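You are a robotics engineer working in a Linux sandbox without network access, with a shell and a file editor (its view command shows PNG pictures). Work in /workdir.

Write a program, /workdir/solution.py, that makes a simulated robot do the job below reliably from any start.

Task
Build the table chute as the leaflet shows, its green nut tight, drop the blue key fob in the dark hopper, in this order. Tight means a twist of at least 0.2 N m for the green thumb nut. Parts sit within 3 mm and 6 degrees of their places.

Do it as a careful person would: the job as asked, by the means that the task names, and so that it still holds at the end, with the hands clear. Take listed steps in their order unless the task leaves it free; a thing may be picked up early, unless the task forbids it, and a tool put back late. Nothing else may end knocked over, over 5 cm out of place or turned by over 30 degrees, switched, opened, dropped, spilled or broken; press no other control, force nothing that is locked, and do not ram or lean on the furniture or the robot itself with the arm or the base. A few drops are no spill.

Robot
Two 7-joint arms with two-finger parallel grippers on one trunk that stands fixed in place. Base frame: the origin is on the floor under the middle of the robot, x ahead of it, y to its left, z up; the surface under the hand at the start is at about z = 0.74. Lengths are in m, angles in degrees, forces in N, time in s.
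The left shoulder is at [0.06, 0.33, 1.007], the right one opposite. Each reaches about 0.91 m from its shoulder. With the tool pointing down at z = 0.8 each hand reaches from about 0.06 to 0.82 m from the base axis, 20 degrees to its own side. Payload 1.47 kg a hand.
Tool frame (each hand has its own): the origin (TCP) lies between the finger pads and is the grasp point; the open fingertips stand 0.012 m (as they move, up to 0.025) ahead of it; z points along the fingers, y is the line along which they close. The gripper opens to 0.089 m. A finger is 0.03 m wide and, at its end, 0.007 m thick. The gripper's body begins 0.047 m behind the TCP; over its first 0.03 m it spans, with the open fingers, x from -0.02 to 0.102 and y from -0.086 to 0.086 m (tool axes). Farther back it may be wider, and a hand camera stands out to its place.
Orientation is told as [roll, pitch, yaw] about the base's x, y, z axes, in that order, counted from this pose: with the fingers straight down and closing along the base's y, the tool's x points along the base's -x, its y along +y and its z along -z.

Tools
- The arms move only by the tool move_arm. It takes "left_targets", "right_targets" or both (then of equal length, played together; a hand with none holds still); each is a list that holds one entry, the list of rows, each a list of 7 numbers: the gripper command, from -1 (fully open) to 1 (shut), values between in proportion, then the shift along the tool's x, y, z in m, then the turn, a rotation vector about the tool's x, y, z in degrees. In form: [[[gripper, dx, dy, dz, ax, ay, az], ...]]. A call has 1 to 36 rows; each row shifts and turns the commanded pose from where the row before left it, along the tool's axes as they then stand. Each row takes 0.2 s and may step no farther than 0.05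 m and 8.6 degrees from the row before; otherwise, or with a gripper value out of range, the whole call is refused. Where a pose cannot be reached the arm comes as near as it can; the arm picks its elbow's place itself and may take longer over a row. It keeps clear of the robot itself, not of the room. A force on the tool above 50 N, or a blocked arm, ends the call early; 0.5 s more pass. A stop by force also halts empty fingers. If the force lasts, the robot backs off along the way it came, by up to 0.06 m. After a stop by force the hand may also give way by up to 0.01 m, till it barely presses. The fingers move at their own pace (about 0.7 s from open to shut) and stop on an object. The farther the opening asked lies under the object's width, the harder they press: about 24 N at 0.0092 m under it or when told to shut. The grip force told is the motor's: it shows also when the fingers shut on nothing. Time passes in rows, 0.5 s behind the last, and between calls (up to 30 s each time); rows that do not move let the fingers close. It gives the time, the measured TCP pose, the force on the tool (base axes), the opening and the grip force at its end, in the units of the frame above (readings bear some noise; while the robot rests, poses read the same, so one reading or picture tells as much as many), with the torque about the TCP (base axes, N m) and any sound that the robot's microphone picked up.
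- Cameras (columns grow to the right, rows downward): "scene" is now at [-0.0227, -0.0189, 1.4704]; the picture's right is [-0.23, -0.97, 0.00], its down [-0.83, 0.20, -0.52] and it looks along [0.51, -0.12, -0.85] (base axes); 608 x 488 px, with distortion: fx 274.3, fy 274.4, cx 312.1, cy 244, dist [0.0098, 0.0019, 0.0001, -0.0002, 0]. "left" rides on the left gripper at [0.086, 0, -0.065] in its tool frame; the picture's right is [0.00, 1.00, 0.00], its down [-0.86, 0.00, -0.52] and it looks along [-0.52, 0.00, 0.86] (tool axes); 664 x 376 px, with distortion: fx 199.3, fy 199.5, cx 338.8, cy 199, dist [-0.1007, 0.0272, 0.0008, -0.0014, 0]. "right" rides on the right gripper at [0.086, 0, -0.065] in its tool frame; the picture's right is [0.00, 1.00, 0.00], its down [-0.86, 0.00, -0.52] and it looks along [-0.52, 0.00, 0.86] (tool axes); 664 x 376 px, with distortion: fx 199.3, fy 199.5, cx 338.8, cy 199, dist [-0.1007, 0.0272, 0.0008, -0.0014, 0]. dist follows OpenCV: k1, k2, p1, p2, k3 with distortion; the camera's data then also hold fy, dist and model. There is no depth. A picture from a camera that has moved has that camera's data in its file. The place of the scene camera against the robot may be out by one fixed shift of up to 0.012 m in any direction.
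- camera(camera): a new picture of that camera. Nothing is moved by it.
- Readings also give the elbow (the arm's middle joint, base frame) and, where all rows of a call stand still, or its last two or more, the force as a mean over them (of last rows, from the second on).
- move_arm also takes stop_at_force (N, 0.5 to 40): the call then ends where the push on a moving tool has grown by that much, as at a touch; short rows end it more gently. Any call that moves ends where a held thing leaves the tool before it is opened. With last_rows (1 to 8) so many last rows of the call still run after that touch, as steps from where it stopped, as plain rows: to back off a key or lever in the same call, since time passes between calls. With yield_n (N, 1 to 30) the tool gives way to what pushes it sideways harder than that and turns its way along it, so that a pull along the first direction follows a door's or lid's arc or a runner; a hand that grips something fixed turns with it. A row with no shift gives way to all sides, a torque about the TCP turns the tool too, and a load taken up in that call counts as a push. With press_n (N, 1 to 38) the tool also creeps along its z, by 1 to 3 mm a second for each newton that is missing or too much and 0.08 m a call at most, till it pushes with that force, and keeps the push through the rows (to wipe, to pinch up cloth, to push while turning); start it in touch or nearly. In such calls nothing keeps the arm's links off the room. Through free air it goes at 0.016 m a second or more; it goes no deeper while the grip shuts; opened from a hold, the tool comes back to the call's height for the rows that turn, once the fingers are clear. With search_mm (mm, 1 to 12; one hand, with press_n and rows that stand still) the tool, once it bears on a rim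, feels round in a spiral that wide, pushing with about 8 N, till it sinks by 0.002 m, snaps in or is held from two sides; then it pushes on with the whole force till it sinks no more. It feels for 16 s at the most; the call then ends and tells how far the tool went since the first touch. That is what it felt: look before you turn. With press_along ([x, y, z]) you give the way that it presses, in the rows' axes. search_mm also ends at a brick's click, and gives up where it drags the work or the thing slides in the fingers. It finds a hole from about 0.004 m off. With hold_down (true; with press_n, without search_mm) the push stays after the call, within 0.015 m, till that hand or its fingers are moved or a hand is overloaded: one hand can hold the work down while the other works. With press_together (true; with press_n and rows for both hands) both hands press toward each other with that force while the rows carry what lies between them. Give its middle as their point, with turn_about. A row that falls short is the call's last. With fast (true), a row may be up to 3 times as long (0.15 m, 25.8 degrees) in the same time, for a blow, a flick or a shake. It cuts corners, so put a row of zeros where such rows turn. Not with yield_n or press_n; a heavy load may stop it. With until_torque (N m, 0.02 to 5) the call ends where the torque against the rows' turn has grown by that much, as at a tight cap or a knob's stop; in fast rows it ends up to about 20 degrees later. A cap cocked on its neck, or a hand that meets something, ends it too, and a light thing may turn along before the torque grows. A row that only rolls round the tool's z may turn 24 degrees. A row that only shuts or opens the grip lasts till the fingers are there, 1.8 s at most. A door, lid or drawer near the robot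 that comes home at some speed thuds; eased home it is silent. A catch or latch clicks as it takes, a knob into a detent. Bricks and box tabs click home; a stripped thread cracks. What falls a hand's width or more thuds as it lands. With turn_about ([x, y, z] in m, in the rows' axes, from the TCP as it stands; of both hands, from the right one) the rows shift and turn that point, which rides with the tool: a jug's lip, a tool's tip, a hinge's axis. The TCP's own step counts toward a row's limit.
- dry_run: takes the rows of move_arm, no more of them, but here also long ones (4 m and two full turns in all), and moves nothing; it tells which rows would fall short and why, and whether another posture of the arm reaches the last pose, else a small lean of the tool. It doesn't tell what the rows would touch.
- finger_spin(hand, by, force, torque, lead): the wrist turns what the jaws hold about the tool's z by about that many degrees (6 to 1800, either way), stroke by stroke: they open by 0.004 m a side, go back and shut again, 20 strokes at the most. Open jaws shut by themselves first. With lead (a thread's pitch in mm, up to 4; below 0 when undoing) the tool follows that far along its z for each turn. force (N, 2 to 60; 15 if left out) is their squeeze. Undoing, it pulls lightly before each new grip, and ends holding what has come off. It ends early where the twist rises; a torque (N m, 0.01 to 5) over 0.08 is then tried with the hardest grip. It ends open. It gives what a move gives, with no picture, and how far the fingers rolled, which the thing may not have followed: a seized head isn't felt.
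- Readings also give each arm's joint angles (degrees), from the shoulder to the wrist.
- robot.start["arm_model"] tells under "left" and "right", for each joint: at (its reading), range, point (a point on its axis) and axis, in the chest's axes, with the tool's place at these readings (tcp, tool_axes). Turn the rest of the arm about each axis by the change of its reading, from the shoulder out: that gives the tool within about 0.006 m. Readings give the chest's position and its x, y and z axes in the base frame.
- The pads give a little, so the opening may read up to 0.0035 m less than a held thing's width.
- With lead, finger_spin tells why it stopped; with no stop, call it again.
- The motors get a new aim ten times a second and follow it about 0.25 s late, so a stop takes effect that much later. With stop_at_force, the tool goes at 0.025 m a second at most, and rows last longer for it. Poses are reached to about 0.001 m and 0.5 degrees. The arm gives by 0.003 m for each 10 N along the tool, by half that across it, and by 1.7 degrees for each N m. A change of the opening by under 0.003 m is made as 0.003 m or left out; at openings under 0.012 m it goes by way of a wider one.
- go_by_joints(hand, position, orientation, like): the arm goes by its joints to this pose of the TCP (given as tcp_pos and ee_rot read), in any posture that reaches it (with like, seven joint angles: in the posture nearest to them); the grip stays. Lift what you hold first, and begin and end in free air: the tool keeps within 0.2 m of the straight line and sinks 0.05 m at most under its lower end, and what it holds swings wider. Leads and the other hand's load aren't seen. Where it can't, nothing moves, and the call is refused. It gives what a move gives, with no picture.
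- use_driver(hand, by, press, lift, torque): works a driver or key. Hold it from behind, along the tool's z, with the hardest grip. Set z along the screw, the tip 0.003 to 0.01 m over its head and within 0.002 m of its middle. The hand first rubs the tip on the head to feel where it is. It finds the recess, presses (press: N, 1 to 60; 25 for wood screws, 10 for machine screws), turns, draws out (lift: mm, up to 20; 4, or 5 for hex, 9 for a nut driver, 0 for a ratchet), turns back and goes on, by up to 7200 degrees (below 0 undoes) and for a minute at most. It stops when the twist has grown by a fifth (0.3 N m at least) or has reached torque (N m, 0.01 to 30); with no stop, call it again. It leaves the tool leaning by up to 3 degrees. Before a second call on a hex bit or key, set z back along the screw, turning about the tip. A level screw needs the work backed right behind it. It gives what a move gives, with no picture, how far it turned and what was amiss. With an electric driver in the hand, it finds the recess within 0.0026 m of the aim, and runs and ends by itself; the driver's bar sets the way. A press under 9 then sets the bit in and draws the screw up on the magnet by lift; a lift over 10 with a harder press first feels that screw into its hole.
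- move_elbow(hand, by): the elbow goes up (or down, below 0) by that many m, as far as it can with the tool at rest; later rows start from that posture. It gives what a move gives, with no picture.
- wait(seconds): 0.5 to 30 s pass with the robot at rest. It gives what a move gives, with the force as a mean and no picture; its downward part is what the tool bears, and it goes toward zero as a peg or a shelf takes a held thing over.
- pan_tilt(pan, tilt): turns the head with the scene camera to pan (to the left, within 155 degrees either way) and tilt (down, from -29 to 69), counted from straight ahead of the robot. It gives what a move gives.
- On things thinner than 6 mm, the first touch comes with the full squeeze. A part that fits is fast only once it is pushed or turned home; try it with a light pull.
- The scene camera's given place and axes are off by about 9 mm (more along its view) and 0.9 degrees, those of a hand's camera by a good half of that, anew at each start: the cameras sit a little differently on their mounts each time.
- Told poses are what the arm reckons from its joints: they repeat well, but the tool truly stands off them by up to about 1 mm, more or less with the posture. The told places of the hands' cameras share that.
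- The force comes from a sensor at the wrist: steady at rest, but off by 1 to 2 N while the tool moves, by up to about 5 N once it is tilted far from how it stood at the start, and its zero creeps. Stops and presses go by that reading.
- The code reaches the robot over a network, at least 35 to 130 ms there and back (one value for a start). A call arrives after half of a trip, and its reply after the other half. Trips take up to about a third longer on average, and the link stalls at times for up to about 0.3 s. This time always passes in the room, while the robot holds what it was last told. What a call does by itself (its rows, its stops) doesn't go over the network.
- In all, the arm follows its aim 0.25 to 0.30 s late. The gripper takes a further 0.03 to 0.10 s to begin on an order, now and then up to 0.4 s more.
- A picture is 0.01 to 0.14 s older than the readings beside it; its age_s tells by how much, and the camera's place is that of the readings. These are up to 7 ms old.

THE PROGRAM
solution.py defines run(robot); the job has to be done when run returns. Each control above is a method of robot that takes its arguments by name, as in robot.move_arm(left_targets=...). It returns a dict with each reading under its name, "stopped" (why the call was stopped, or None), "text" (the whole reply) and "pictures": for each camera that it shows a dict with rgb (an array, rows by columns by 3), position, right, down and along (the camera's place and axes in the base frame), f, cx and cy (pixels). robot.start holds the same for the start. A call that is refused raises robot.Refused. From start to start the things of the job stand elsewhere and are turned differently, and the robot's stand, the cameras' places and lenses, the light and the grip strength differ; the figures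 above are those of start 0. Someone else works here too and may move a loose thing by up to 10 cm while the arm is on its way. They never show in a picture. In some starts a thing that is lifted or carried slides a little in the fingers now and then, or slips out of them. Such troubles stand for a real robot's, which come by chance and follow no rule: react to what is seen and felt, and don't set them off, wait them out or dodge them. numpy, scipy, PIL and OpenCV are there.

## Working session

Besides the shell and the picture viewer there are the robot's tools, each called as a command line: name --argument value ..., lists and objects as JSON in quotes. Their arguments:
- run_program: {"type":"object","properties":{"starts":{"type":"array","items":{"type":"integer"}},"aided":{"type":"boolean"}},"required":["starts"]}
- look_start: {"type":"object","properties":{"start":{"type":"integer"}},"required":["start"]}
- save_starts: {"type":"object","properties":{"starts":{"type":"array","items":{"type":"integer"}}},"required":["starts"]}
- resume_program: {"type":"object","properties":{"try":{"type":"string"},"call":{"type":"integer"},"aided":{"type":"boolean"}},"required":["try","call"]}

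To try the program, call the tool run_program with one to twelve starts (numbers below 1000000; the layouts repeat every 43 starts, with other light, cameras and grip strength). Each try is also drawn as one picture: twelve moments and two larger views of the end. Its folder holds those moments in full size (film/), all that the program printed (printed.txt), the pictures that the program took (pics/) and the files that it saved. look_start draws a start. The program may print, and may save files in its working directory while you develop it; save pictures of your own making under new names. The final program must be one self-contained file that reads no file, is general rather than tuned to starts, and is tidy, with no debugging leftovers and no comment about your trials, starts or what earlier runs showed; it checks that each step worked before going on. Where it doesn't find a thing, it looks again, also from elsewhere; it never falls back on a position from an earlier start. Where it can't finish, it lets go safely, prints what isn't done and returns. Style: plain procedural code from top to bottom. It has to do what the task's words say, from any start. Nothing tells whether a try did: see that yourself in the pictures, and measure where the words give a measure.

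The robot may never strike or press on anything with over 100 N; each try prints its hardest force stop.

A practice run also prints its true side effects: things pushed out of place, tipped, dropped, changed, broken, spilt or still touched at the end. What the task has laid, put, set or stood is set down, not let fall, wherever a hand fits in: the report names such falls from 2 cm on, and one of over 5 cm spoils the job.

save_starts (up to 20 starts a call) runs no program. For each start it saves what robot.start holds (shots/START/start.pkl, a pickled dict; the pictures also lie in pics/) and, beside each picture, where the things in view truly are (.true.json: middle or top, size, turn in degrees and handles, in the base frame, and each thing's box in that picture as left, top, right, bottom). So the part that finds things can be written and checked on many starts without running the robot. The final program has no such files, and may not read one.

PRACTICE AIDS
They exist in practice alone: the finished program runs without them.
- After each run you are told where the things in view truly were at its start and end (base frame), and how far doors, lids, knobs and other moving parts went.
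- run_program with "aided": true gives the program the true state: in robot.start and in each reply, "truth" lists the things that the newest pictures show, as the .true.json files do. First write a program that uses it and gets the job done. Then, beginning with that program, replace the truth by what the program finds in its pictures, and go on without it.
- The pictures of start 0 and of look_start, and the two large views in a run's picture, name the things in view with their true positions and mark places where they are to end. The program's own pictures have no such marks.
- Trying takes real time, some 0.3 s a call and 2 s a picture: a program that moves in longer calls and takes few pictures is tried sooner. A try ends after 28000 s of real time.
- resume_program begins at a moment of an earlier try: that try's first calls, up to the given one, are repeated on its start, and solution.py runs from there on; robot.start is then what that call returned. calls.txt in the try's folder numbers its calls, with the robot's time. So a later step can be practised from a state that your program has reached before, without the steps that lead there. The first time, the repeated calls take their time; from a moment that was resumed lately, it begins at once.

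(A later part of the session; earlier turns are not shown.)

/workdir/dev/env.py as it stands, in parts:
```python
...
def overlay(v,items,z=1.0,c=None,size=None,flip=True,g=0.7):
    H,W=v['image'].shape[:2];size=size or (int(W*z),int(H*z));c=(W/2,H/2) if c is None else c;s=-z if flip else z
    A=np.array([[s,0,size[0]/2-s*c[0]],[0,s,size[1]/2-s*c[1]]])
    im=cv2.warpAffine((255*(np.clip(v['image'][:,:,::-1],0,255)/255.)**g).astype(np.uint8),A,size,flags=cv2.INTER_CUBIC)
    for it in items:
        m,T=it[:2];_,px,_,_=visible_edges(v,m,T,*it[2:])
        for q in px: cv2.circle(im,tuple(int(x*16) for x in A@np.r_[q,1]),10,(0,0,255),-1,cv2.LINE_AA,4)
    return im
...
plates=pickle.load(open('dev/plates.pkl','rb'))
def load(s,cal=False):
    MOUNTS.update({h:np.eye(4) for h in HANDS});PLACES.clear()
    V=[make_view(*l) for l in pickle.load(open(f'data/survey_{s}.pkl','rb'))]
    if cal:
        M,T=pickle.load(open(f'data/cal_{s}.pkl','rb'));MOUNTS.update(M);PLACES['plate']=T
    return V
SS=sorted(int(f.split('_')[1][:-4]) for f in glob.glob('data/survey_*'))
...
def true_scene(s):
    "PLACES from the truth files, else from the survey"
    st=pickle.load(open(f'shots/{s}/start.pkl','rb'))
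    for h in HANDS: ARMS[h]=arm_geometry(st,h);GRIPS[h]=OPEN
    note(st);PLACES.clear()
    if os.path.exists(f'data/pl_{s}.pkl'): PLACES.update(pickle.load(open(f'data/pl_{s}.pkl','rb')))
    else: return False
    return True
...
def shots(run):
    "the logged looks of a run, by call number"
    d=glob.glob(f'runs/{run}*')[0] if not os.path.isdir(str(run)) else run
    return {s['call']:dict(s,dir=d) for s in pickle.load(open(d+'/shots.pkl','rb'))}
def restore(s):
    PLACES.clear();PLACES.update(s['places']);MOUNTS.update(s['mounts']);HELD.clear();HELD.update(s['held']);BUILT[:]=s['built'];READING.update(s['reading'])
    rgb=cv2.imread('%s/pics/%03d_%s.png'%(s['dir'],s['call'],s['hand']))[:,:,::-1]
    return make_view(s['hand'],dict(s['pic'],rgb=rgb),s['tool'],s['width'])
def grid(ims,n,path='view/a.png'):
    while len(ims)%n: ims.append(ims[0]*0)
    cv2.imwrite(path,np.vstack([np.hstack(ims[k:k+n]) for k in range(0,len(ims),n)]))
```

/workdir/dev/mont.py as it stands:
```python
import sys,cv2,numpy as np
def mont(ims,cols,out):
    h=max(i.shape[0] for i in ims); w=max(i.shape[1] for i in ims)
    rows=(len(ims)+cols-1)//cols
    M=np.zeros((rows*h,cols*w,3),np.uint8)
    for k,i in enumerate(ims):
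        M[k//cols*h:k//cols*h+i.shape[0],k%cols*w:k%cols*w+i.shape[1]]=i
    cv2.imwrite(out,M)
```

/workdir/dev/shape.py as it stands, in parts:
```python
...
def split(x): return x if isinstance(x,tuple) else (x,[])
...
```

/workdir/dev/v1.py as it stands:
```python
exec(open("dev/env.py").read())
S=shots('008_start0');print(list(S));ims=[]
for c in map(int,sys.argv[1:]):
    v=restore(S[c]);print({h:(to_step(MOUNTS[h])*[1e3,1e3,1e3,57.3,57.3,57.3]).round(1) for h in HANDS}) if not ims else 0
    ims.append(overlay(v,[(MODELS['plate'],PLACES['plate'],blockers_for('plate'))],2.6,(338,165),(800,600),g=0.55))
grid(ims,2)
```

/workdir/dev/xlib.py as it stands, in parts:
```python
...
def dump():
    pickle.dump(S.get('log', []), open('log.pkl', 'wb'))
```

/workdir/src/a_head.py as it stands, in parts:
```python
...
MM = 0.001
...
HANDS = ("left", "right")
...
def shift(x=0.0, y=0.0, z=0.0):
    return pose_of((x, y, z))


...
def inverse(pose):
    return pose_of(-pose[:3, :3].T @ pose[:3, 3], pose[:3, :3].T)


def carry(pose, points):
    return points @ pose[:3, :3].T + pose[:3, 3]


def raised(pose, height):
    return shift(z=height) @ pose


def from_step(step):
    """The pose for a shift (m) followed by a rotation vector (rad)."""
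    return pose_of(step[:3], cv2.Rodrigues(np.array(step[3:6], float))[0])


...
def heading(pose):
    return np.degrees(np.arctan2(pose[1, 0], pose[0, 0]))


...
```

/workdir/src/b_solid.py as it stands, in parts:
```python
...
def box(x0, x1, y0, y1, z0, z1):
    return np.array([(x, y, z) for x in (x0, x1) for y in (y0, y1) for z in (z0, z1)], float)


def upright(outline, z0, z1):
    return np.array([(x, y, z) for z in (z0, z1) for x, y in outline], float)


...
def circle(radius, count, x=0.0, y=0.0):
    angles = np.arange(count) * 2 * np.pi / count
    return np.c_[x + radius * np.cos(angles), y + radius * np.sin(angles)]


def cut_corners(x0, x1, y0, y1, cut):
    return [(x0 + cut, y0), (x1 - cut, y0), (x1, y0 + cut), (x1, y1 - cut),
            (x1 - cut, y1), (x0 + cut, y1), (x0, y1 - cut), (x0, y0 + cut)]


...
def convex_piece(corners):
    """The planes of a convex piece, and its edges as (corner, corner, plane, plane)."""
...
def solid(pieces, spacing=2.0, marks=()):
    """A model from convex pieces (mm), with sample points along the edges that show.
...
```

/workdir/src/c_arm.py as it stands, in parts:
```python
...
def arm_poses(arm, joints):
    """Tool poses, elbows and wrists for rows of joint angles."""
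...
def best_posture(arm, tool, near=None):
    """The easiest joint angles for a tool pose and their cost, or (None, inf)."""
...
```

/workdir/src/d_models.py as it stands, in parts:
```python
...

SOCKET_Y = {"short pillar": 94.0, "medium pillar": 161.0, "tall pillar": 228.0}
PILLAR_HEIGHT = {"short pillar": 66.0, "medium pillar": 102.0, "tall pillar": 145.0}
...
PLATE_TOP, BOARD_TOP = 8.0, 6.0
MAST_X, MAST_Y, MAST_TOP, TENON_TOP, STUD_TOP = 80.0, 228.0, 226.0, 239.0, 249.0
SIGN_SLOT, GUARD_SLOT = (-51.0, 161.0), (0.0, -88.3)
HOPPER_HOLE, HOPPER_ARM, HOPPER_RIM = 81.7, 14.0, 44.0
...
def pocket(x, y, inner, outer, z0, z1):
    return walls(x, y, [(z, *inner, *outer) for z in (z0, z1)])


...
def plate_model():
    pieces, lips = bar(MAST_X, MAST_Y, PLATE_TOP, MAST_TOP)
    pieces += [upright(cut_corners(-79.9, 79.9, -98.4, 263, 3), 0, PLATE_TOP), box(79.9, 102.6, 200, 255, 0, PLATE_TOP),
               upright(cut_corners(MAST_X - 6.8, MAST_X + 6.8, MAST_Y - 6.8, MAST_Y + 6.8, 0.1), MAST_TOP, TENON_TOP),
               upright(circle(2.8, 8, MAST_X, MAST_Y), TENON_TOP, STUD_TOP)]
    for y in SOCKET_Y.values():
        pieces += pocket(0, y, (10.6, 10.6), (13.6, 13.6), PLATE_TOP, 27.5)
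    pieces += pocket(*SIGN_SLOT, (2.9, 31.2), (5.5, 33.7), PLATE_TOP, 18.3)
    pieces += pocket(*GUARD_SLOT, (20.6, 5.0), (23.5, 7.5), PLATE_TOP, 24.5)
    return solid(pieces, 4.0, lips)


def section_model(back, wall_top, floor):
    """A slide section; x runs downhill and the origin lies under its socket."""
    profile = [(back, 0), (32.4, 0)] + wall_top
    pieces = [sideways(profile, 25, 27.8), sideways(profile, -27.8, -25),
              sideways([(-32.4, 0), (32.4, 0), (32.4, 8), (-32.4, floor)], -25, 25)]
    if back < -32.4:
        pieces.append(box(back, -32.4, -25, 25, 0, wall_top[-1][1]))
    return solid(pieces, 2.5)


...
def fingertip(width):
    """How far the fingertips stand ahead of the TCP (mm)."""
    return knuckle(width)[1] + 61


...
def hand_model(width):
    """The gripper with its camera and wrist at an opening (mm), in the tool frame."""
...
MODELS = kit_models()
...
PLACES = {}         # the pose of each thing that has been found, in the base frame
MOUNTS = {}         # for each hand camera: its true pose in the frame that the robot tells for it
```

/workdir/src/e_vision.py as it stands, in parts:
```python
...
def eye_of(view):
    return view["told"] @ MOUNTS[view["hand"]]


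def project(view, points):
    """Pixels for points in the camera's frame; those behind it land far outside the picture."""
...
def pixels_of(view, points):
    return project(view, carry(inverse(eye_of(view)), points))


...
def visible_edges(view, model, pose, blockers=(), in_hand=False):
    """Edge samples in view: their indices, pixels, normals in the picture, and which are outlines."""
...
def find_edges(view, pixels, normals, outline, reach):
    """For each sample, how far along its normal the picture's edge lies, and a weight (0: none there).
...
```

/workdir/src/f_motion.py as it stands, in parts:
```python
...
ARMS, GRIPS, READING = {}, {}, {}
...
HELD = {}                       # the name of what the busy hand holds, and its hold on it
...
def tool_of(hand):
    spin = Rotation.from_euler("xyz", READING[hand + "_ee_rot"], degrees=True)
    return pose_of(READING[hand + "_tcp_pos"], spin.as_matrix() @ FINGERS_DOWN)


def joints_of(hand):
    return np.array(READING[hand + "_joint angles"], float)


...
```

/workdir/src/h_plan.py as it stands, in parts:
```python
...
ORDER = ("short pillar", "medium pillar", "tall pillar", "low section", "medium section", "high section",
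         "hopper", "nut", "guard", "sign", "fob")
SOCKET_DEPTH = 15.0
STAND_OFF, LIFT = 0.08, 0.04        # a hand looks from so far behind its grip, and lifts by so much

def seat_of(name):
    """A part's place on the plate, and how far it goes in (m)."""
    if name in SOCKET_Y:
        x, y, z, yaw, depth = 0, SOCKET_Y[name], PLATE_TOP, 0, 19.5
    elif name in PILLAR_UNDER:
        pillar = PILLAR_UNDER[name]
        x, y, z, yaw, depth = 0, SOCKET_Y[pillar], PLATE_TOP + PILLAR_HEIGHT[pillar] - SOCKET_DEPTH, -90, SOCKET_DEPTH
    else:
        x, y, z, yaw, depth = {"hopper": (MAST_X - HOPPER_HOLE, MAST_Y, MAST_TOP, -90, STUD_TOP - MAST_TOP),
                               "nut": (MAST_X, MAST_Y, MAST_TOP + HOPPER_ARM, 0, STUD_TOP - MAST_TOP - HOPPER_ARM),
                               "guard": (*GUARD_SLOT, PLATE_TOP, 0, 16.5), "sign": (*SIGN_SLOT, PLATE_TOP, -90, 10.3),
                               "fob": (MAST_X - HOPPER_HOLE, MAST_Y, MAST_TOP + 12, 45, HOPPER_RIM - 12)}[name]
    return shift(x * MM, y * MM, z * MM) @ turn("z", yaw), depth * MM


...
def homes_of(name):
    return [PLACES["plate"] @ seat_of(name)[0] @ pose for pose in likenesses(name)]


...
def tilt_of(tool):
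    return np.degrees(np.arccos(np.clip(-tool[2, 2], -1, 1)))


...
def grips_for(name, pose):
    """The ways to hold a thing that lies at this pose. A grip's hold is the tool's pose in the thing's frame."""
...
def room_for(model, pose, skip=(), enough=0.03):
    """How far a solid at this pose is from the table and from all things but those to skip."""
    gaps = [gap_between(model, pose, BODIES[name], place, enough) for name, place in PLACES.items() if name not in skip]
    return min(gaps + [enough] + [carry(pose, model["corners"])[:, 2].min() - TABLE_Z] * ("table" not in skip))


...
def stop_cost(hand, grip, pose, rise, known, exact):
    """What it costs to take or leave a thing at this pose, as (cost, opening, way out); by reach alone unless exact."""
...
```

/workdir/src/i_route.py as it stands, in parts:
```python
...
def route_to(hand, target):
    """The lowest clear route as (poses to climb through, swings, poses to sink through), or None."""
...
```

View /workdir/view/a.png

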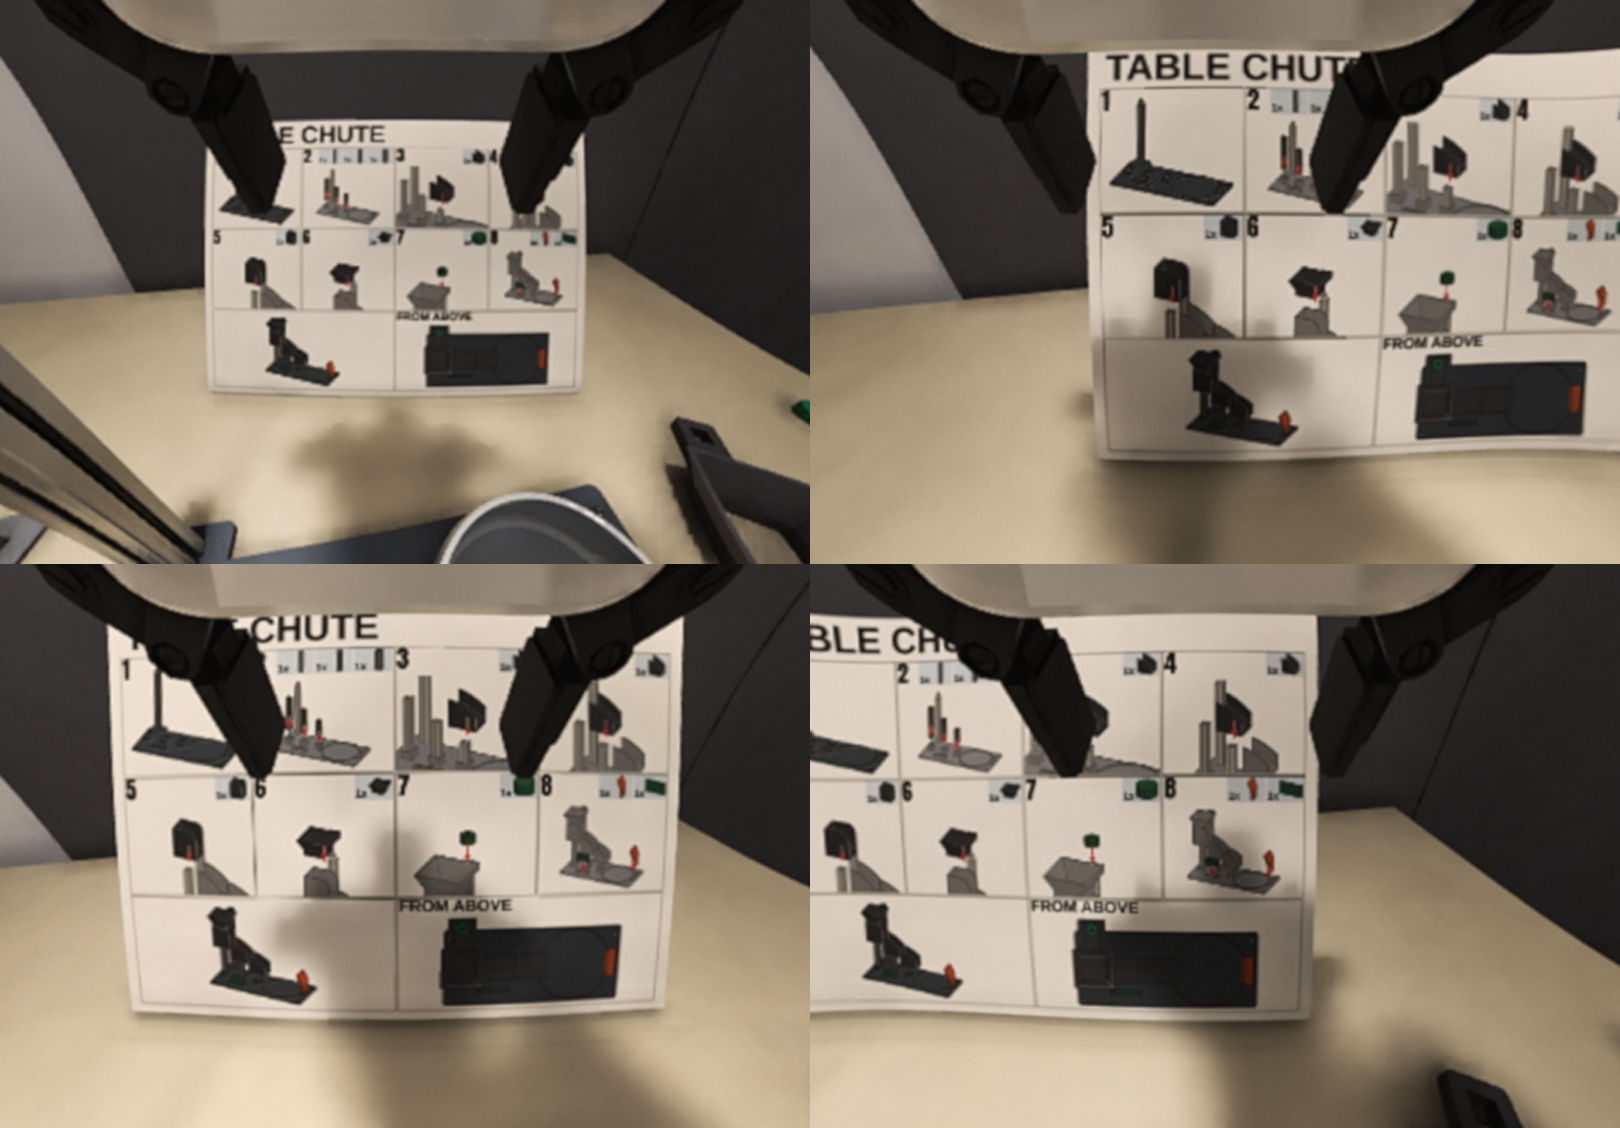

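```bash
cd /workdir && ls runs/008_start0/pics | grep png | tr '\n' ' '; du -sh runs/008_start0; df -h /workdir | tail -1; sed -n '1,12p' runs/008_start0/calls.txt
```

```text
000_left.png 000_right.png 000_scene.png 005_left.png 007_left.png 009_left.png 012_left.png 017_right.png 019_right.png 021_right.png 024_right.png 028_right.png 036_right.png 041_right.png 044_right.png 049_left.png 058_left.png 061_left.png 065_left.png 068_left.png 074_left.png 082_left.png 086_left.png 090_left.png 096_left.png 104_left.png 107_left.png 111_left.png 114_left.png 120_left.png 123_left.png 126_left.png 130_left.png 138_left.png 141_left.png 145_left.png 148_left.png 153_right.png 159_right.png 163_right.png 166_right.png 170_right.png 174_right.png 181_right.png 184_right.png 187_right.png 190_right.png 193_right.png 195_right.png 198_right.png 203_right.png 211_right.png 215_right.png 218_right.png 224_right.png 230_right.png 234_right.png 238_right.png 241_right.png 251_left.png 259_left.png 264_left.png 26M	runs/008_start0
/dev/vda        252G  1.9G   80G   3% /
1 3.0 s go_by_joints
2 3.8 s move_arm
3 5.0 s go_by_joints
4 5.1 s camera
5 7.5 s go_by_joints
6 7.5 s camera
7 9.8 s go_by_joints
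8 9.8 s camera
9 12.2 s go_by_joints
10 12.3 s camera
11 14.2 s go_by_joints
12 15.0 s move_arm
```

```bash
cd /workdir && python3 - <<'E'
p='dev/env.py';s=open(p).read()
s=s.replace("""    return {s['call']:dict(s,dir=d) for s in pickle.load(open(d+'/shots.pkl','rb'))}""","""    F=sorted((f for f in glob.glob(d+'/pics/*.png') if not os.path.basename(f).startswith('000_') and 'scene' not in f),key=lambda f:int(os.path.basename(f).split('_')[0]))
    L=pickle.load(open(d+'/shots.pkl','rb'));F=F[len(F)-len(L):]
    return {s['call']:dict(s,file=f) for s,f in zip(L,F)}""")
s=s.replace("""cv2.imread('%s/pics/%03d_%s.png'%(s['dir'],s['call'],s['hand']))""","cv2.imread(s['file'])")
open(p,'w').write(s)
E
python3 dev/v1.py 129 135 144 154 2>&1 | tail -1; python3 dev/v1.py 74 135 144 187 | tail -1
```

```text
{'left': array([ 8.7,  7.1, -7.8,  0.1, -0.5, -0.2]), 'right': array([ 2.6, -2.1, 13.8, -0.1,  0.3, -0.2])}
{'left': array([ 8.7,  7.1, -7.8,  0.1, -0.5, -0.2]), 'right': array([ 2.6, -2.1, 13.8, -0.1,  0.3, -0.2])}
```

View /workdir/view/a.png

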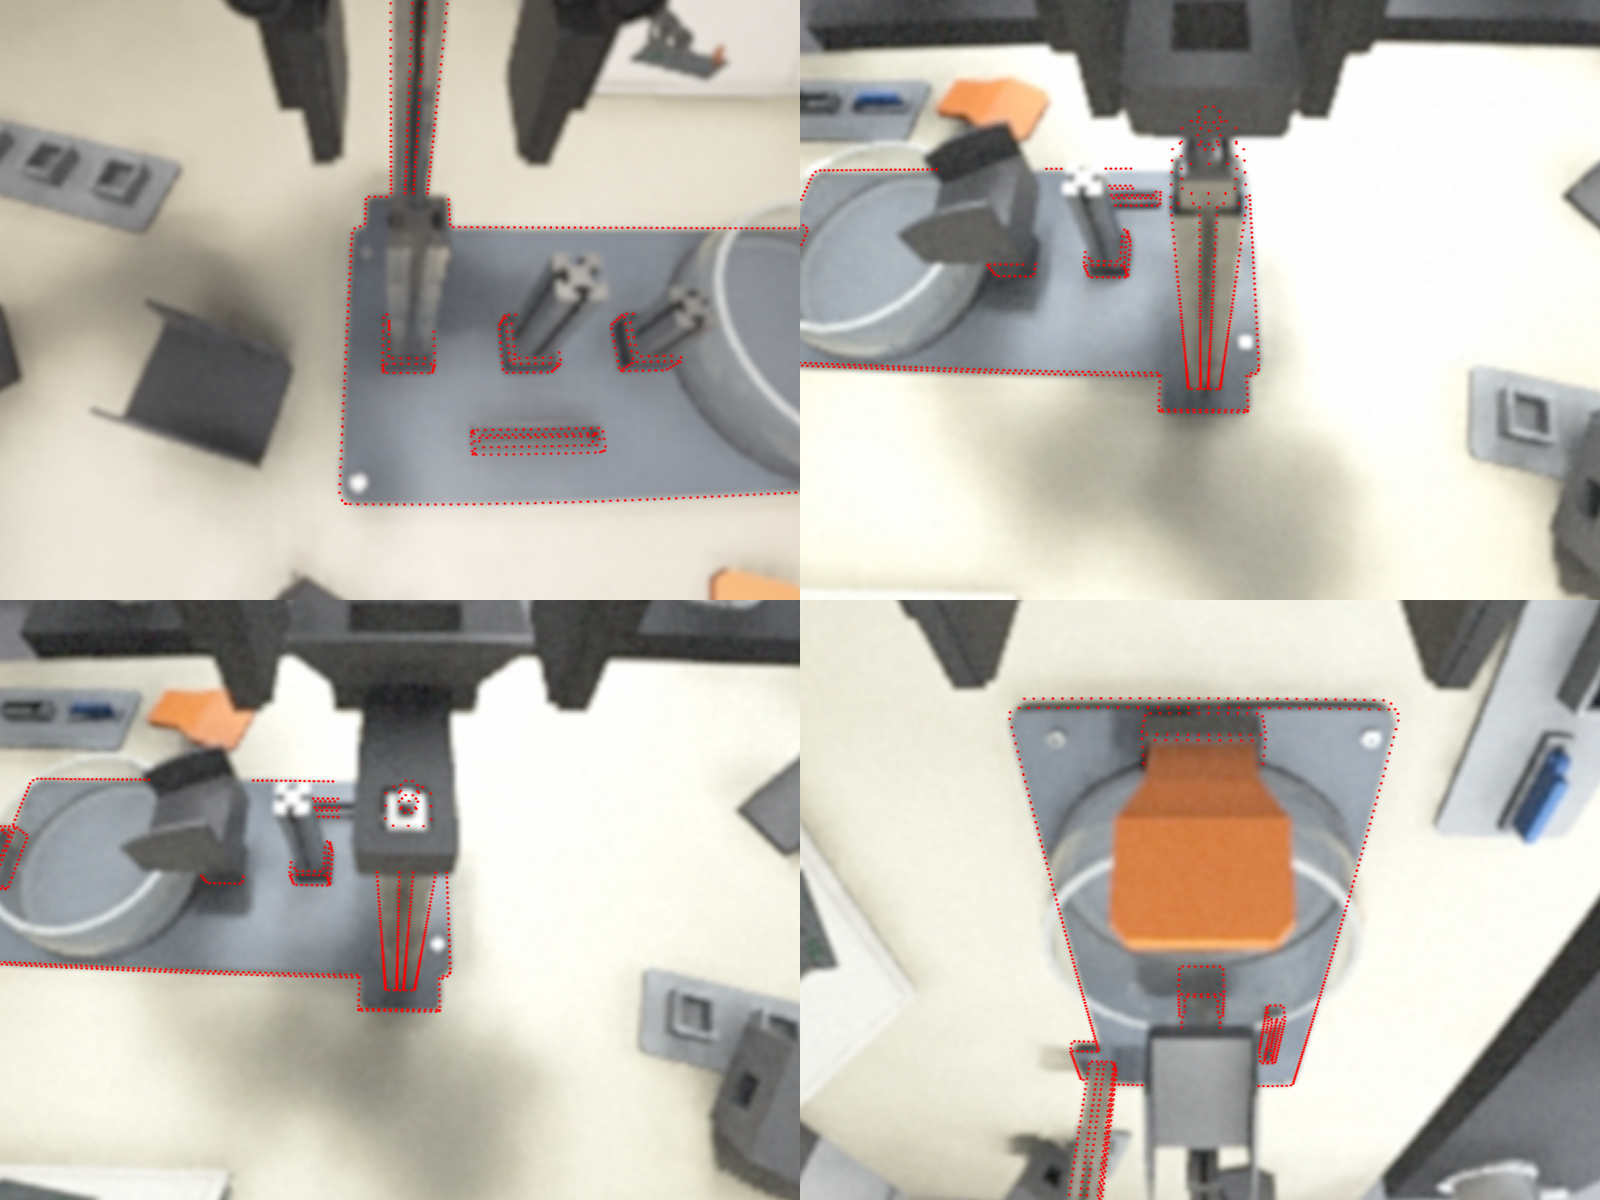

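```bash
cd /workdir && cat > dev/ba.py <<'E'
exec(open("dev/env.py").read())
# generic BA of plate parameters: pieces keep their corner order, so sample motion is interpolated from plane changes
P0=dict(x0=-79.9,x1=79.9,y0=-98.4,y1=263,top=8,tx=102.6,ty0=200,ty1=255,mx=81.5,my=228,mh=9.9,mtop=222,th=6.8,ttop=234.5,stop=245,
        sx=0,s1=94.5,s2=161.5,s3=228.5,si=10.6,so=13.6,stp=27.5,gx=0,gy=-88.3,gix=20.6,giy=3.6,gox=23.5,goy=6.8,gtop=24.5,
        nx=-50,ny=161.5,nix=2.9,niy=31.2,nox=5.5,noy=33.7,ntop=18.3)
if os.path.exists('dev/P4.pkl'): P0.update(pickle.load(open('dev/P4.pkl','rb')))
def pieces(p):
    g=type('G',(),p)
    L=[box(g.mx-g.mh,g.mx+g.mh,g.my-g.mh,g.my+g.mh,g.top,g.mtop),upright(cut_corners(g.x0,g.x1,g.y0,g.y1,3),0,g.top),box(g.x1,g.tx,g.ty0,g.ty1,0,g.top),
       box(g.mx-g.th,g.mx+g.th,g.my-g.th,g.my+g.th,g.mtop,g.ttop),upright(circle(2.8,8,g.mx,g.my),g.ttop,g.stop)]
    for y in (g.s1,g.s2,g.s3): L+=pocket(g.sx,y,(g.si,g.si),(g.so,g.so),g.top,g.stp)
    return L+pocket(g.nx,g.ny,(g.nix,g.niy),(g.nox,g.noy),g.top,g.ntop)+pocket(g.gx,g.gy,(g.gix,g.giy),(g.gox,g.goy),g.top,g.gtop)
K=list(P0)
def build(p):
    L=pieces(p);m=solid(L,3.0);C=np.vstack(L)*MM
    D=np.stack([np.vstack(pieces({**p,k:p[k]+1}))*MM-C for k in K],-1)
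    pairs=[];o=0
    for q in L: pairs+=[(o+a,o+b) for a,b,_,_ in convex_piece(q*MM)[1]];o+=len(q)
    a,b=np.array(pairs).T;d=C[b]-C[a];J=[]
    for x,al in zip(m['points'],m['along']):
        t=np.clip(((x-C[a])*d).sum(1)/(d*d).sum(1),0,1);k=np.argmin(np.linalg.norm(C[a]+t[:,None]*d-x,axis=1))
        J.append(D[a[k]]*(1-t[k])+D[b[k]]*t[k])
    return m,np.array(J)
sets=[]
for s in SS:
    V=load(s,True);pl=pickle.load(open(f'data/pl_{s}.pkl','rb'))
    sets.append(dict(s=s,M=dict(MOUNTS),V=[(v,pl) for v in V[2:]]))
    for v in V: v['image']=v['image'].astype(np.uint8)
for r in sys.argv[1:]:
    S=shots(r);V=[]
    for c,x in S.items():
        if 'hopper' in x['places'] or x['held']:
            v=restore(x);v['image']=v['image'].astype(np.uint8);pl=dict(x['places'])
            if x['held']: pl[x['held']['name']]=x['tool']@inverse(x['held']['hold'])
            V.append((v,pl))
    sets.append(dict(s=int(r.split('start')[1])%43,M=dict(MOUNTS),V=V))
p=dict(P0);nk=len(K)
for it,reach in enumerate((3,2,2,2)):
    m,J=build(p);H=np.eye(nk)/2.0**2;g=-(np.array([p[k]-P0[k] for k in K]))/2.0**2;back=[];cnt=np.zeros(nk)
    for S in sets:
        MOUNTS.update(S['M']);T=shift(*plates[S['s']][:2],0.74) if not np.shape(plates[S['s']])==(4,4) else plates[S['s']]
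        A=[];B=[];O=[];W=[]
        for v,pl in S['V']:
            v=dict(v,image=v['image'].astype(np.float32))
            idx,px,nr,ol=visible_edges(v,m,T,[(MODELS[n],q) for n,q in pl.items() if n not in('plate','dish')])
            if len(idx)<4: continue
            off,w=find_edges(v,px,nr,ol,reach);eye=eye_of(v);pts=carry(inverse(eye)@T,m['points'][idx])
            pull=np.stack([np.sum((project(v,pts+1e-5*ax)-px)*nr,axis=1)/1e-5 for ax in np.eye(3)],1)
            b=np.zeros((len(idx),12));f=6*HANDS.index(v['hand']);b[:,f:f+6]=-np.c_[pull,np.cross(pts,pull)]
            k=w>0;A.append(np.einsum('ni,nik->nk',pull@eye[:3,:3].T,J[idx])[k]);B.append(b[k]);O.append(off[k]);W.append(w[k])
        A,B,O,W=map(np.concatenate,(A,B,O,W));W=W/(1+(O/(0.4*reach))**2)**2
        Hb=B.T@(B*W[:,None])+np.eye(12);Hab=A.T@(B*W[:,None]);gb=B.T@(W*O)
        H+=A.T@(A*W[:,None])-Hab@np.linalg.solve(Hb,Hab.T);g+=A.T@(W*O)-Hab@np.linalg.solve(Hb,gb);back.append((Hb,Hab,gb))
    d=np.linalg.solve(H,g)
    for k,x in zip(K,d): p[k]+=x
    for S,(Hb,Hab,gb) in zip(sets,back):
        e=np.linalg.solve(Hb,gb-Hab.T@d)
        for i,h in enumerate(HANDS): S['M'][h]=S['M'][h]@from_step(e[6*i:6*i+6])
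print(' '.join('%s=%.1f(%.2f)'%(k,p[k],s) for k,s in zip(K,np.sqrt(np.diag(np.linalg.inv(H))))))
pickle.dump(p,open('dev/P4.pkl','wb'))
E
python3 -c "
import pickle;p=pickle.load(open('dev/plates.pkl','rb'));print(p[0],p[4])
st=pickle.load(open('shots/0/start.pkl','rb'));print(st['arm_model']['left']['range'])"; time python3 dev/ba.py 008_start0;  python3 dev/ba.py 008_start0
```

```text
[ 0.44  -0.266] [ 0.44  -0.166]
[[-175.0, 175.0], [-116.0, 118.0], [-175.0, 175.0], [-3.0, 181.0], [-175.0, 175.0], [-95.0, 178.0], [-175.0, 175.0]]
x0=-79.2(0.03) x1=80.2(0.03) y0=-97.6(0.04) y1=264.0(0.04) top=7.9(0.05) tx=104.0(0.07) ty0=201.1(0.09) ty1=255.8(0.12) mx=82.2(0.03) my=228.2(0.03) mh=9.6(0.01) mtop=221.8(0.11) th=6.8(0.04) ttop=234.4(0.10) stop=244.4(0.13) sx=0.6(0.03) s1=94.8(0.06) s2=162.1(0.06) s3=229.4(0.06) si=10.5(0.05) so=13.5(0.02) stp=25.0(0.10) gx=0.5(0.07) gy=-87.6(0.05) gix=21.7(0.24) giy=4.7(0.11) gox=23.0(0.07) goy=7.5(0.06) gtop=24.6(0.10) nx=-49.1(0.04) ny=162.1(0.08) nix=3.4(0.06) niy=31.5(0.15) nox=5.0(0.05) noy=33.1(0.09) ntop=17.6(0.12)
x0=-79.2(0.03) x1=80.3(0.03) y0=-97.5(0.04) y1=264.1(0.04) top=7.9(0.05) tx=104.1(0.06) ty0=201.2(0.09) ty1=255.9(0.12) mx=82.2(0.03) my=228.2(0.03) mh=9.6(0.01) mtop=221.8(0.11) th=6.9(0.04) ttop=234.3(0.10) stop=244.4(0.13) sx=0.7(0.03) s1=95.1(0.06) s2=162.4(0.06) s3=229.6(0.06) si=11.0(0.05) so=13.5(0.03) stp=23.5(0.10) gx=0.6(0.06) gy=-87.4(0.05) gix=22.6(0.15) giy=5.0(0.10) gox=23.0(0.07) goy=7.7(0.06) gtop=24.6(0.09) nx=-48.5(0.04) ny=162.4(0.08) nix=3.4(0.06) niy=31.6(0.16) nox=5.0(0.05) noy=33.2(0.09) ntop=16.7(0.12)
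real	0m10.320s
user	0m8.888s
sys	0m1.375s
```

```bash
cd /workdir && python3 dev/ba.py 008_start0 >/dev/null; python3 dev/ba.py 008_start0 > /dev/null; python3 dev/ba.py 008_start0; cat > dev/v2.py <<'E'
exec(open("dev/env.py").read())
S=shots('008_start0');ims=[]
for c,pt,z in ((29,(0,161,15),5),(29,(-50,161,15),5),(180,(0,-88,20),5),(202,(-50,161,15),4),(56,(0,161,20),6),(36,(0,161,20),6)):
    v=restore(S[c]);q=pixels_of(v,carry(PLACES['plate'],np.array(pt)*MM))
    ims.append(overlay(v,[],z,q,(520,400),g=0.6))
grid(ims,3)
E
python3 dev/v2.py
```

```text
x0=-79.2(0.03) x1=80.3(0.03) y0=-97.5(0.04) y1=264.1(0.04) top=7.9(0.05) tx=104.1(0.06) ty0=201.2(0.09) ty1=255.9(0.12) mx=82.2(0.03) my=228.2(0.03) mh=9.6(0.01) mtop=222.0(0.12) th=6.9(0.04) ttop=234.2(0.10) stop=244.4(0.13) sx=0.6(0.03) s1=95.5(0.06) s2=162.6(0.06) s3=229.7(0.06) si=12.1(0.05) so=13.4(0.03) stp=23.7(0.10) gx=0.7(0.06) gy=-87.3(0.05) gix=23.1(0.10) giy=5.0(0.10) gox=23.1(0.08) goy=7.7(0.06) gtop=24.5(0.09) nx=-47.4(0.03) ny=162.5(0.07) nix=2.1(0.05) niy=31.8(0.23) nox=5.7(0.04) noy=33.3(0.08) ntop=15.4(0.13)
```

View /workdir/view/a.png

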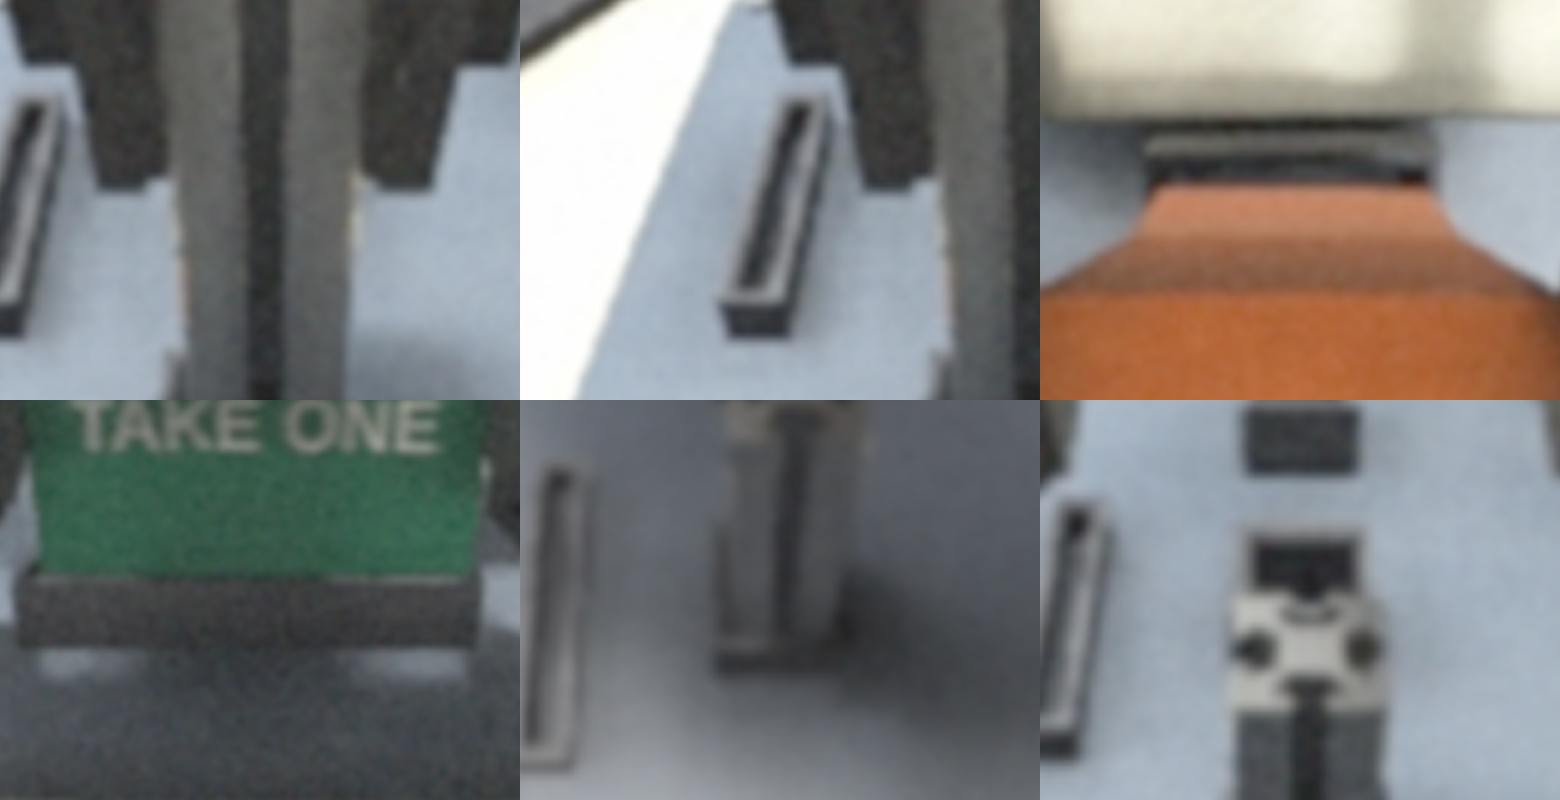

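```bash
cd /workdir && python3 - <<'E'
import pickle
s=open('dev/ba.py').read()
s=s.replace("def pieces(p):\n","def pocket(x,y,i,o,z0,z1): return [box(x-o[0],x+o[0],y-o[1],y+o[1],z0,z1)]\ndef pieces(p):\n")
open('dev/ba.py','w').write(s)
p=pickle.load(open('dev/P4.pkl','rb'));p.update(nx=-47.7,ntop=19.5,nox=5.7,noy=33.5,stp=25.5,so=13.5,gtop=25,goy=6.5,gox=23.5);pickle.dump(p,open('dev/P4.pkl','wb'))
E
for i in 1 2 3; do python3 dev/ba.py 008_start0 | sed 's/([0-9.]*)//g' | cut -d' ' -f15-; done
```

```text
stop=244.3 sx=0.6 s1=95.5 s2=162.4 s3=229.8 si=12.1 so=13.3 stp=24.9 gx=0.7 gy=-87.6 gix=23.1 giy=5.0 gox=23.0 goy=6.9 gtop=25.1 nx=-47.2 ny=162.4 nix=2.1 niy=31.8 nox=5.5 noy=33.1 ntop=17.1
stop=244.2 sx=0.6 s1=95.5 s2=162.4 s3=229.8 si=12.1 so=13.3 stp=24.8 gx=0.7 gy=-87.8 gix=23.1 giy=5.0 gox=23.0 goy=7.2 gtop=24.8 nx=-47.1 ny=162.5 nix=2.1 niy=31.8 nox=5.5 noy=33.1 ntop=16.5
stop=244.2 sx=0.6 s1=95.5 s2=162.4 s3=229.7 si=12.1 so=13.3 stp=24.8 gx=0.7 gy=-87.8 gix=23.1 giy=5.0 gox=23.0 goy=7.2 gtop=24.7 nx=-47.2 ny=162.5 nix=2.1 niy=31.8 nox=5.5 noy=33.1 ntop=16.2
```

```bash
cd /workdir && python3 - <<'E'
p='src/d_models.py';s=open(p).read()
def rep(a,b):
    global s
    assert a in s,a
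    s=s.replace(a,b)
rep('{"short pillar": 94.0, "medium pillar": 161.0, "tall pillar": 228.0}','{"short pillar": 95.0, "medium pillar": 162.0, "tall pillar": 229.0}')
rep('= 80.0, 228.0, 226.0, 239.0, 249.0','= 81.7, 227.8, 222.0, 234.3, 244.4')
rep('(-51.0, 161.0), (0.0, -88.3)','(-47.8, 162.0), (0.0, -88.1)')
rep('cut_corners(-79.9, 79.9, -98.4, 263, 3), 0, PLATE_TOP), box(79.9, 102.6, 200, 255, 0, PLATE_TOP)','cut_corners(-79.8, 79.8, -98, 263.7, 3), 0, PLATE_TOP), box(79.8, 103.6, 200.7, 255.5, 0, PLATE_TOP)')
rep('(10.6, 10.6), (13.6, 13.6), PLATE_TOP, 27.5)','(10.6, 10.6), (13.4, 13.4), PLATE_TOP, 25)')
rep('(2.9, 31.2), (5.5, 33.7), PLATE_TOP, 18.3)','(3, 30.7), (5.6, 33.3), PLATE_TOP, 17.5)')
rep('(20.6, 5.0), (23.5, 7.5), PLATE_TOP, 24.5)','(20.6, 3.8), (23.2, 7), PLATE_TOP, 25)')
rep('A slide section; x runs downhill and the origin lies under its socket.','A slide section; x runs downhill.')
open(p,'w').write(s)
p='src/h_plan.py';s=open(p).read()
rep('SOCKET_DEPTH = 15.0\n','SOCKET_DEPTH, SOCKET_BACK = 14.0, 7.5    # a section\'s socket: how deep it is, and how far uphill of the middle\n')
rep('PLATE_TOP, 0, 19.5','PLATE_TOP, 0, 18')
rep('''        x, y, z, yaw, depth = 0, SOCKET_Y[pillar], PLATE_TOP + PILLAR_HEIGHT[pillar] - SOCKET_DEPTH, -90, SOCKET_DEPTH''','''        x, y, yaw, depth = 0, SOCKET_Y[pillar] - SOCKET_BACK, -90, SOCKET_DEPTH
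        z = PLATE_TOP + PILLAR_HEIGHT[pillar] - depth''')
rep('PLATE_TOP, 0, 16.5), "sign": (*SIGN_SLOT, PLATE_TOP, -90, 10.3)','PLATE_TOP, 0, 17.5), "sign": (*SIGN_SLOT, PLATE_TOP, -90, 11)')
open(p,'w').write(s)
E
cat > dev/p2.py <<'E'
exec(open("dev/env.py").read())
s=int(sys.argv[1]);true_scene(s)
for n in ORDER[:9]: PLACES[n]=homes_of(n)[0]
n='sign';goal=homes_of(n)[0];known={}
for g in grips_for(n,PLACES[n]):
    T=goal@g['hold']
    if tilt_of(T)>50 or g['width']<10 or T[0,2]<-0.01: continue
    o=[]
    for h in HANDS:
        q,c=best_posture(ARMS[h],T);r=stop_cost(h,g,goal,0.023,known,True)
        o.append('%s c%.1f tot %.1f %s'%(h[0],c,r[0],None if q is None else q.round().astype(int)))
    print('tilt %.0f cam %.0f off %.0f room %.1f'%(tilt_of(T),heading(T),(g['hold'][1,3]+g['hold'][1,2]*(fingertip(60)-9)*MM)*1000,room_for(hand_model(67),T,[n])*1000),*o)
E
python3 dev/p2.py 0
```

```text
tilt 0 cam -0 off -0 room -15.2 l c0.1 tot inf [ 49  29   3 110  -3  41  54] r c0.1 tot inf [ 25   7   9 143  -2  30  36]
tilt 0 cam 180 off -0 room -15.2 l c0.1 tot inf [  49   29    3  110   -3   41 -126] r c0.1 tot inf [  25    7    9  143   -2   30 -144]
tilt 10 cam -0 off 0 room -7.0 l c0.2 tot inf [ 60  26  -5 116 -11  32  64] r c0.2 tot inf [ 32   4   2 150 -19  19  52]
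tilt 10 cam 180 off 0 room 6.5 l c0.2 tot inf [  60   26   -5  116  -11   32 -116] r c0.2 tot inf [  32    4    2  150  -19   19 -128]
tilt 20 cam -0 off 0 room -2.1 l c0.5 tot inf [ 69  25 -14 121 -26  26  80] r c1.3 tot inf [ 34   4  -1 152 -56  13  86]
tilt 20 cam 180 off 0 room 4.2 l c0.5 tot inf [  69   25  -14  121  -26   26 -100] r c1.3 tot inf [ 34   4  -1 152 -56  13 -94]
tilt 30 cam -0 off 0 room -2.8 l c1.4 tot inf [ 66  25  -8 122 -54  27 106] r c3.4 tot inf [ 42   4  -8 151 -91  16 122]
tilt 30 cam 180 off 0 room 3.7 l c1.4 tot 2.5 [ 66  25  -8 122 -54  27 -74] r c3.4 tot 3.8 [ 42   4  -8 151 -91  16 -58]
tilt 40 cam -0 off 0 room -7.8 l c2.4 tot inf [ 63  26  -2 122 -74  35 126] r c2.2 tot inf [ 57  22   8 154  70 -41  -8]
tilt 40 cam 180 off 0 room 1.5 l c2.4 tot inf [ 63  26  -2 122 -74  35 -54] r c3.3 tot inf [  6  42  57 150  68 -69 156]
tilt 50 cam -0 off -0 room 0.3 l c3.4 tot inf [ 50  57  35 102  82 -73 -36] r c2.2 tot inf [ 57  32  10 155  64 -57   4]
tilt 50 cam 180 off -0 room 0.3 l c3.4 tot inf [ 50  57  35 102  82 -73 144] r c5.5 tot inf [ 17  47  46 151  60 -81 168]
tilt 0 cam -0 off 6 room -21.1 l c0.1 tot inf [ 48  29   4 109  -3  42  54] r c0.0 tot inf [ 33   8   1 142   0  30  34]
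tilt 0 cam 180 off 6 room -21.1 l c0.1 tot inf [  48   29    4  109   -3   42 -126] r c0.1 tot inf [  33    8    1  142    0   30 -146]
tilt 10 cam -0 off 6 room -5.0 l c0.2 tot inf [ 58  27  -4 116 -12  33  64] r c0.2 tot inf [ 39   5  -5 149 -17  18  50]
tilt 10 cam 180 off 6 room 1.9 l c0.2 tot inf [  58   27   -4  116  -12   33 -116] r c0.2 tot inf [  39    5   -5  149  -17   18 -130]
tilt 20 cam -0 off 6 room -4.7 l c0.5 tot inf [ 67  26 -12 120 -27  26  80] r c1.3 tot inf [ 42   5 -10 151 -54  12  84]
tilt 20 cam 180 off 6 room 4.1 l c0.5 tot inf [  67   26  -12  120  -27   26 -100] r c1.3 tot inf [ 42   5 -10 151 -54  12 -96]
tilt 30 cam -0 off 6 room -2.1 l c1.3 tot inf [ 69  25 -12 122 -52  26 104] r c3.6 tot inf [  9  28  52 145  85 -45 -38]
tilt 30 cam 180 off 6 room 2.0 l c1.3 tot 3.3 [ 69  25 -12 122 -52  26 -76] r c3.6 tot 4.4 [  9  28  52 145  85 -45 142]
tilt 40 cam -0 off 6 room -11.7 l c2.5 tot inf [ 59  26   2 121 -76  36 126] r c2.1 tot inf [ 58  22   5 153  70 -40  -8]
tilt 40 cam 180 off 6 room 1.4 l c2.5 tot inf [ 59  26   2 121 -76  36 -54] r c3.2 tot inf [  7  41  56 150  68 -67 156]
tilt 50 cam -0 off 6 room 1.0 l c3.4 tot inf [ 54  54  29 102  86 -68 -36] r c2.2 tot inf [ 58  31   8 154  63 -56   4]
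tilt 50 cam 180 off 6 room 1.0 l c3.4 tot inf [ 54  54  29 102  86 -68 144] r c5.2 tot inf [ 18  46  45 151  60 -79 168]
tilt 0 cam -0 off -6 room -11.4 l c0.1 tot inf [ 51  28   2 111  -2  41  54] r c0.0 tot inf [ 27   7   7 144  -2  30  36]
tilt 0 cam 180 off -6 room -11.4 l c0.1 tot inf [  51   28    2  111   -2   41 -126] r c0.0 tot inf [  27    7    7  144   -2   30 -144]
tilt 10 cam -0 off -6 room -8.9 l c0.2 tot inf [ 58  26  -3 117 -13  32  66] r c0.2 tot inf [ 39   4  -4 151 -18  18  52]
tilt 10 cam 180 off -6 room 7.2 l c0.2 tot inf [  58   26   -3  117  -13   32 -114] r c0.2 tot inf [  39    4   -4  151  -18   18 -128]
tilt 20 cam -0 off -6 room -3.8 l c0.6 tot inf [ 68  25 -12 121 -28  26  82] r c1.4 tot inf [ 47   3 -14 153 -55  12  86]
tilt 20 cam 180 off -6 room 6.1 l c0.6 tot inf [ 68  25 -12 121 -28  26 -98] r c1.4 tot inf [ 47   3 -14 153 -55  12 -94]
tilt 30 cam -0 off -6 room -5.5 l c1.4 tot inf [ 69  25 -11 123 -53  27 106] r c3.7 tot inf [  8  28  54 146  85 -47 -36]
tilt 30 cam 180 off -6 room 4.5 l c1.4 tot 1.8 [ 69  25 -11 123 -53  27 -74] r c3.7 tot 2.9 [  8  28  54 146  85 -47 144]
tilt 40 cam -0 off -6 room -2.4 l c2.4 tot inf [ 67  25  -6 123 -73  34 126] r c2.2 tot inf [ 56  22  10 154  71 -42  -8]
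tilt 40 cam 180 off -6 room 3.4 l c2.4 tot 3.4 [ 67  25  -6 123 -73  34 -54] r c3.5 tot 3.8 [  8  40  56 151  69 -68 158]
tilt 50 cam -0 off -6 room 2.8 l c3.6 tot 8.0 [ 48  59  39 103  80 -76 -36] r c2.3 tot 7.5 [ 56  32  12 155  65 -58   4]
tilt 50 cam 180 off -6 room 2.8 l c3.6 tot 8.0 [ 48  59  39 103  80 -76 144] r c5.5 tot 10.8 [  55    6   -6  156 -115   39  -22]
```

```bash
cd /workdir && cat > dev/p3.py <<'E'
exec(open("dev/env.py").read())
true_scene(0);S=shots('008_start0');v=restore(S[198]);h='right'
print(joints_of(h),tool_of(h)[:3,3]);
for c in (202,208): print(c,S[c]['reading']['right_joint angles'])
T=raised(homes_of('sign')[0],0.022)@HELD['hold'];q=best_posture(ARMS[h],T);print(q)
r=route_to(h,T)
for P,q in r[1]: print(P[:3,3],q)
path=np.linspace(joints_of(h),r[1][0][1],8);t,e,w=arm_poses(ARMS[h],path)
for k in range(8): print(t[k,:3,3],e[k],w[k],tilt_of(t[k]))
E
python3 dev/p3.py
```

```text
[ 33.1 -38.2 -34.4  98.7 158.8 -82.7  -2. ] [ 0.296 -0.485  1.211]
202 [10.1, 22.9, 52.8, 146.7, 89.1, -43.1, 141.5]
208 [8.0, 6.4, 59.8, 146.1, 114.1, -36.0, 121.8]
(array([ -43.627,  -22.034,   86.016,  161.679,  -21.312,   -1.901, -112.   ]), np.float64(2.778474931316338))
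[ 0.433 -0.283  1.533] [ 33.356 -44.573  -7.784 121.843  41.194 -11.63  -34.   ]
[ 0.362 -0.104  1.161] [  24.492  -37.635   16.545  126.382   -9.53    66.87  -138.   ]
[ 0.296 -0.485  1.21 ] [-0.047 -0.435  1.264] [ 0.238 -0.485  1.462] 29.99344085839491
[ 0.334 -0.535  1.229] [-0.051 -0.434  1.263] [ 0.241 -0.457  1.457] 42.849655383271156
[ 0.371 -0.569  1.277] [-0.055 -0.433  1.261] [ 0.241 -0.429  1.451] 59.88082272320331
[ 0.403 -0.574  1.346] [-0.059 -0.432  1.26 ] [ 0.239 -0.401  1.443] 77.50241577496669
[ 0.427 -0.544  1.421] [-0.063 -0.431  1.258] [ 0.235 -0.372  1.435] 93.61590049001353
[ 0.441 -0.478  1.487] [-0.067 -0.43   1.256] [ 0.228 -0.345  1.425] 106.00463888175717
[ 0.442 -0.386  1.527] [-0.072 -0.429  1.254] [ 0.22  -0.318  1.414] 112.07012480098948
[ 0.433 -0.283  1.533] [-0.077 -0.429  1.252] [ 0.211 -0.293  1.401] 110.19957370420197
```

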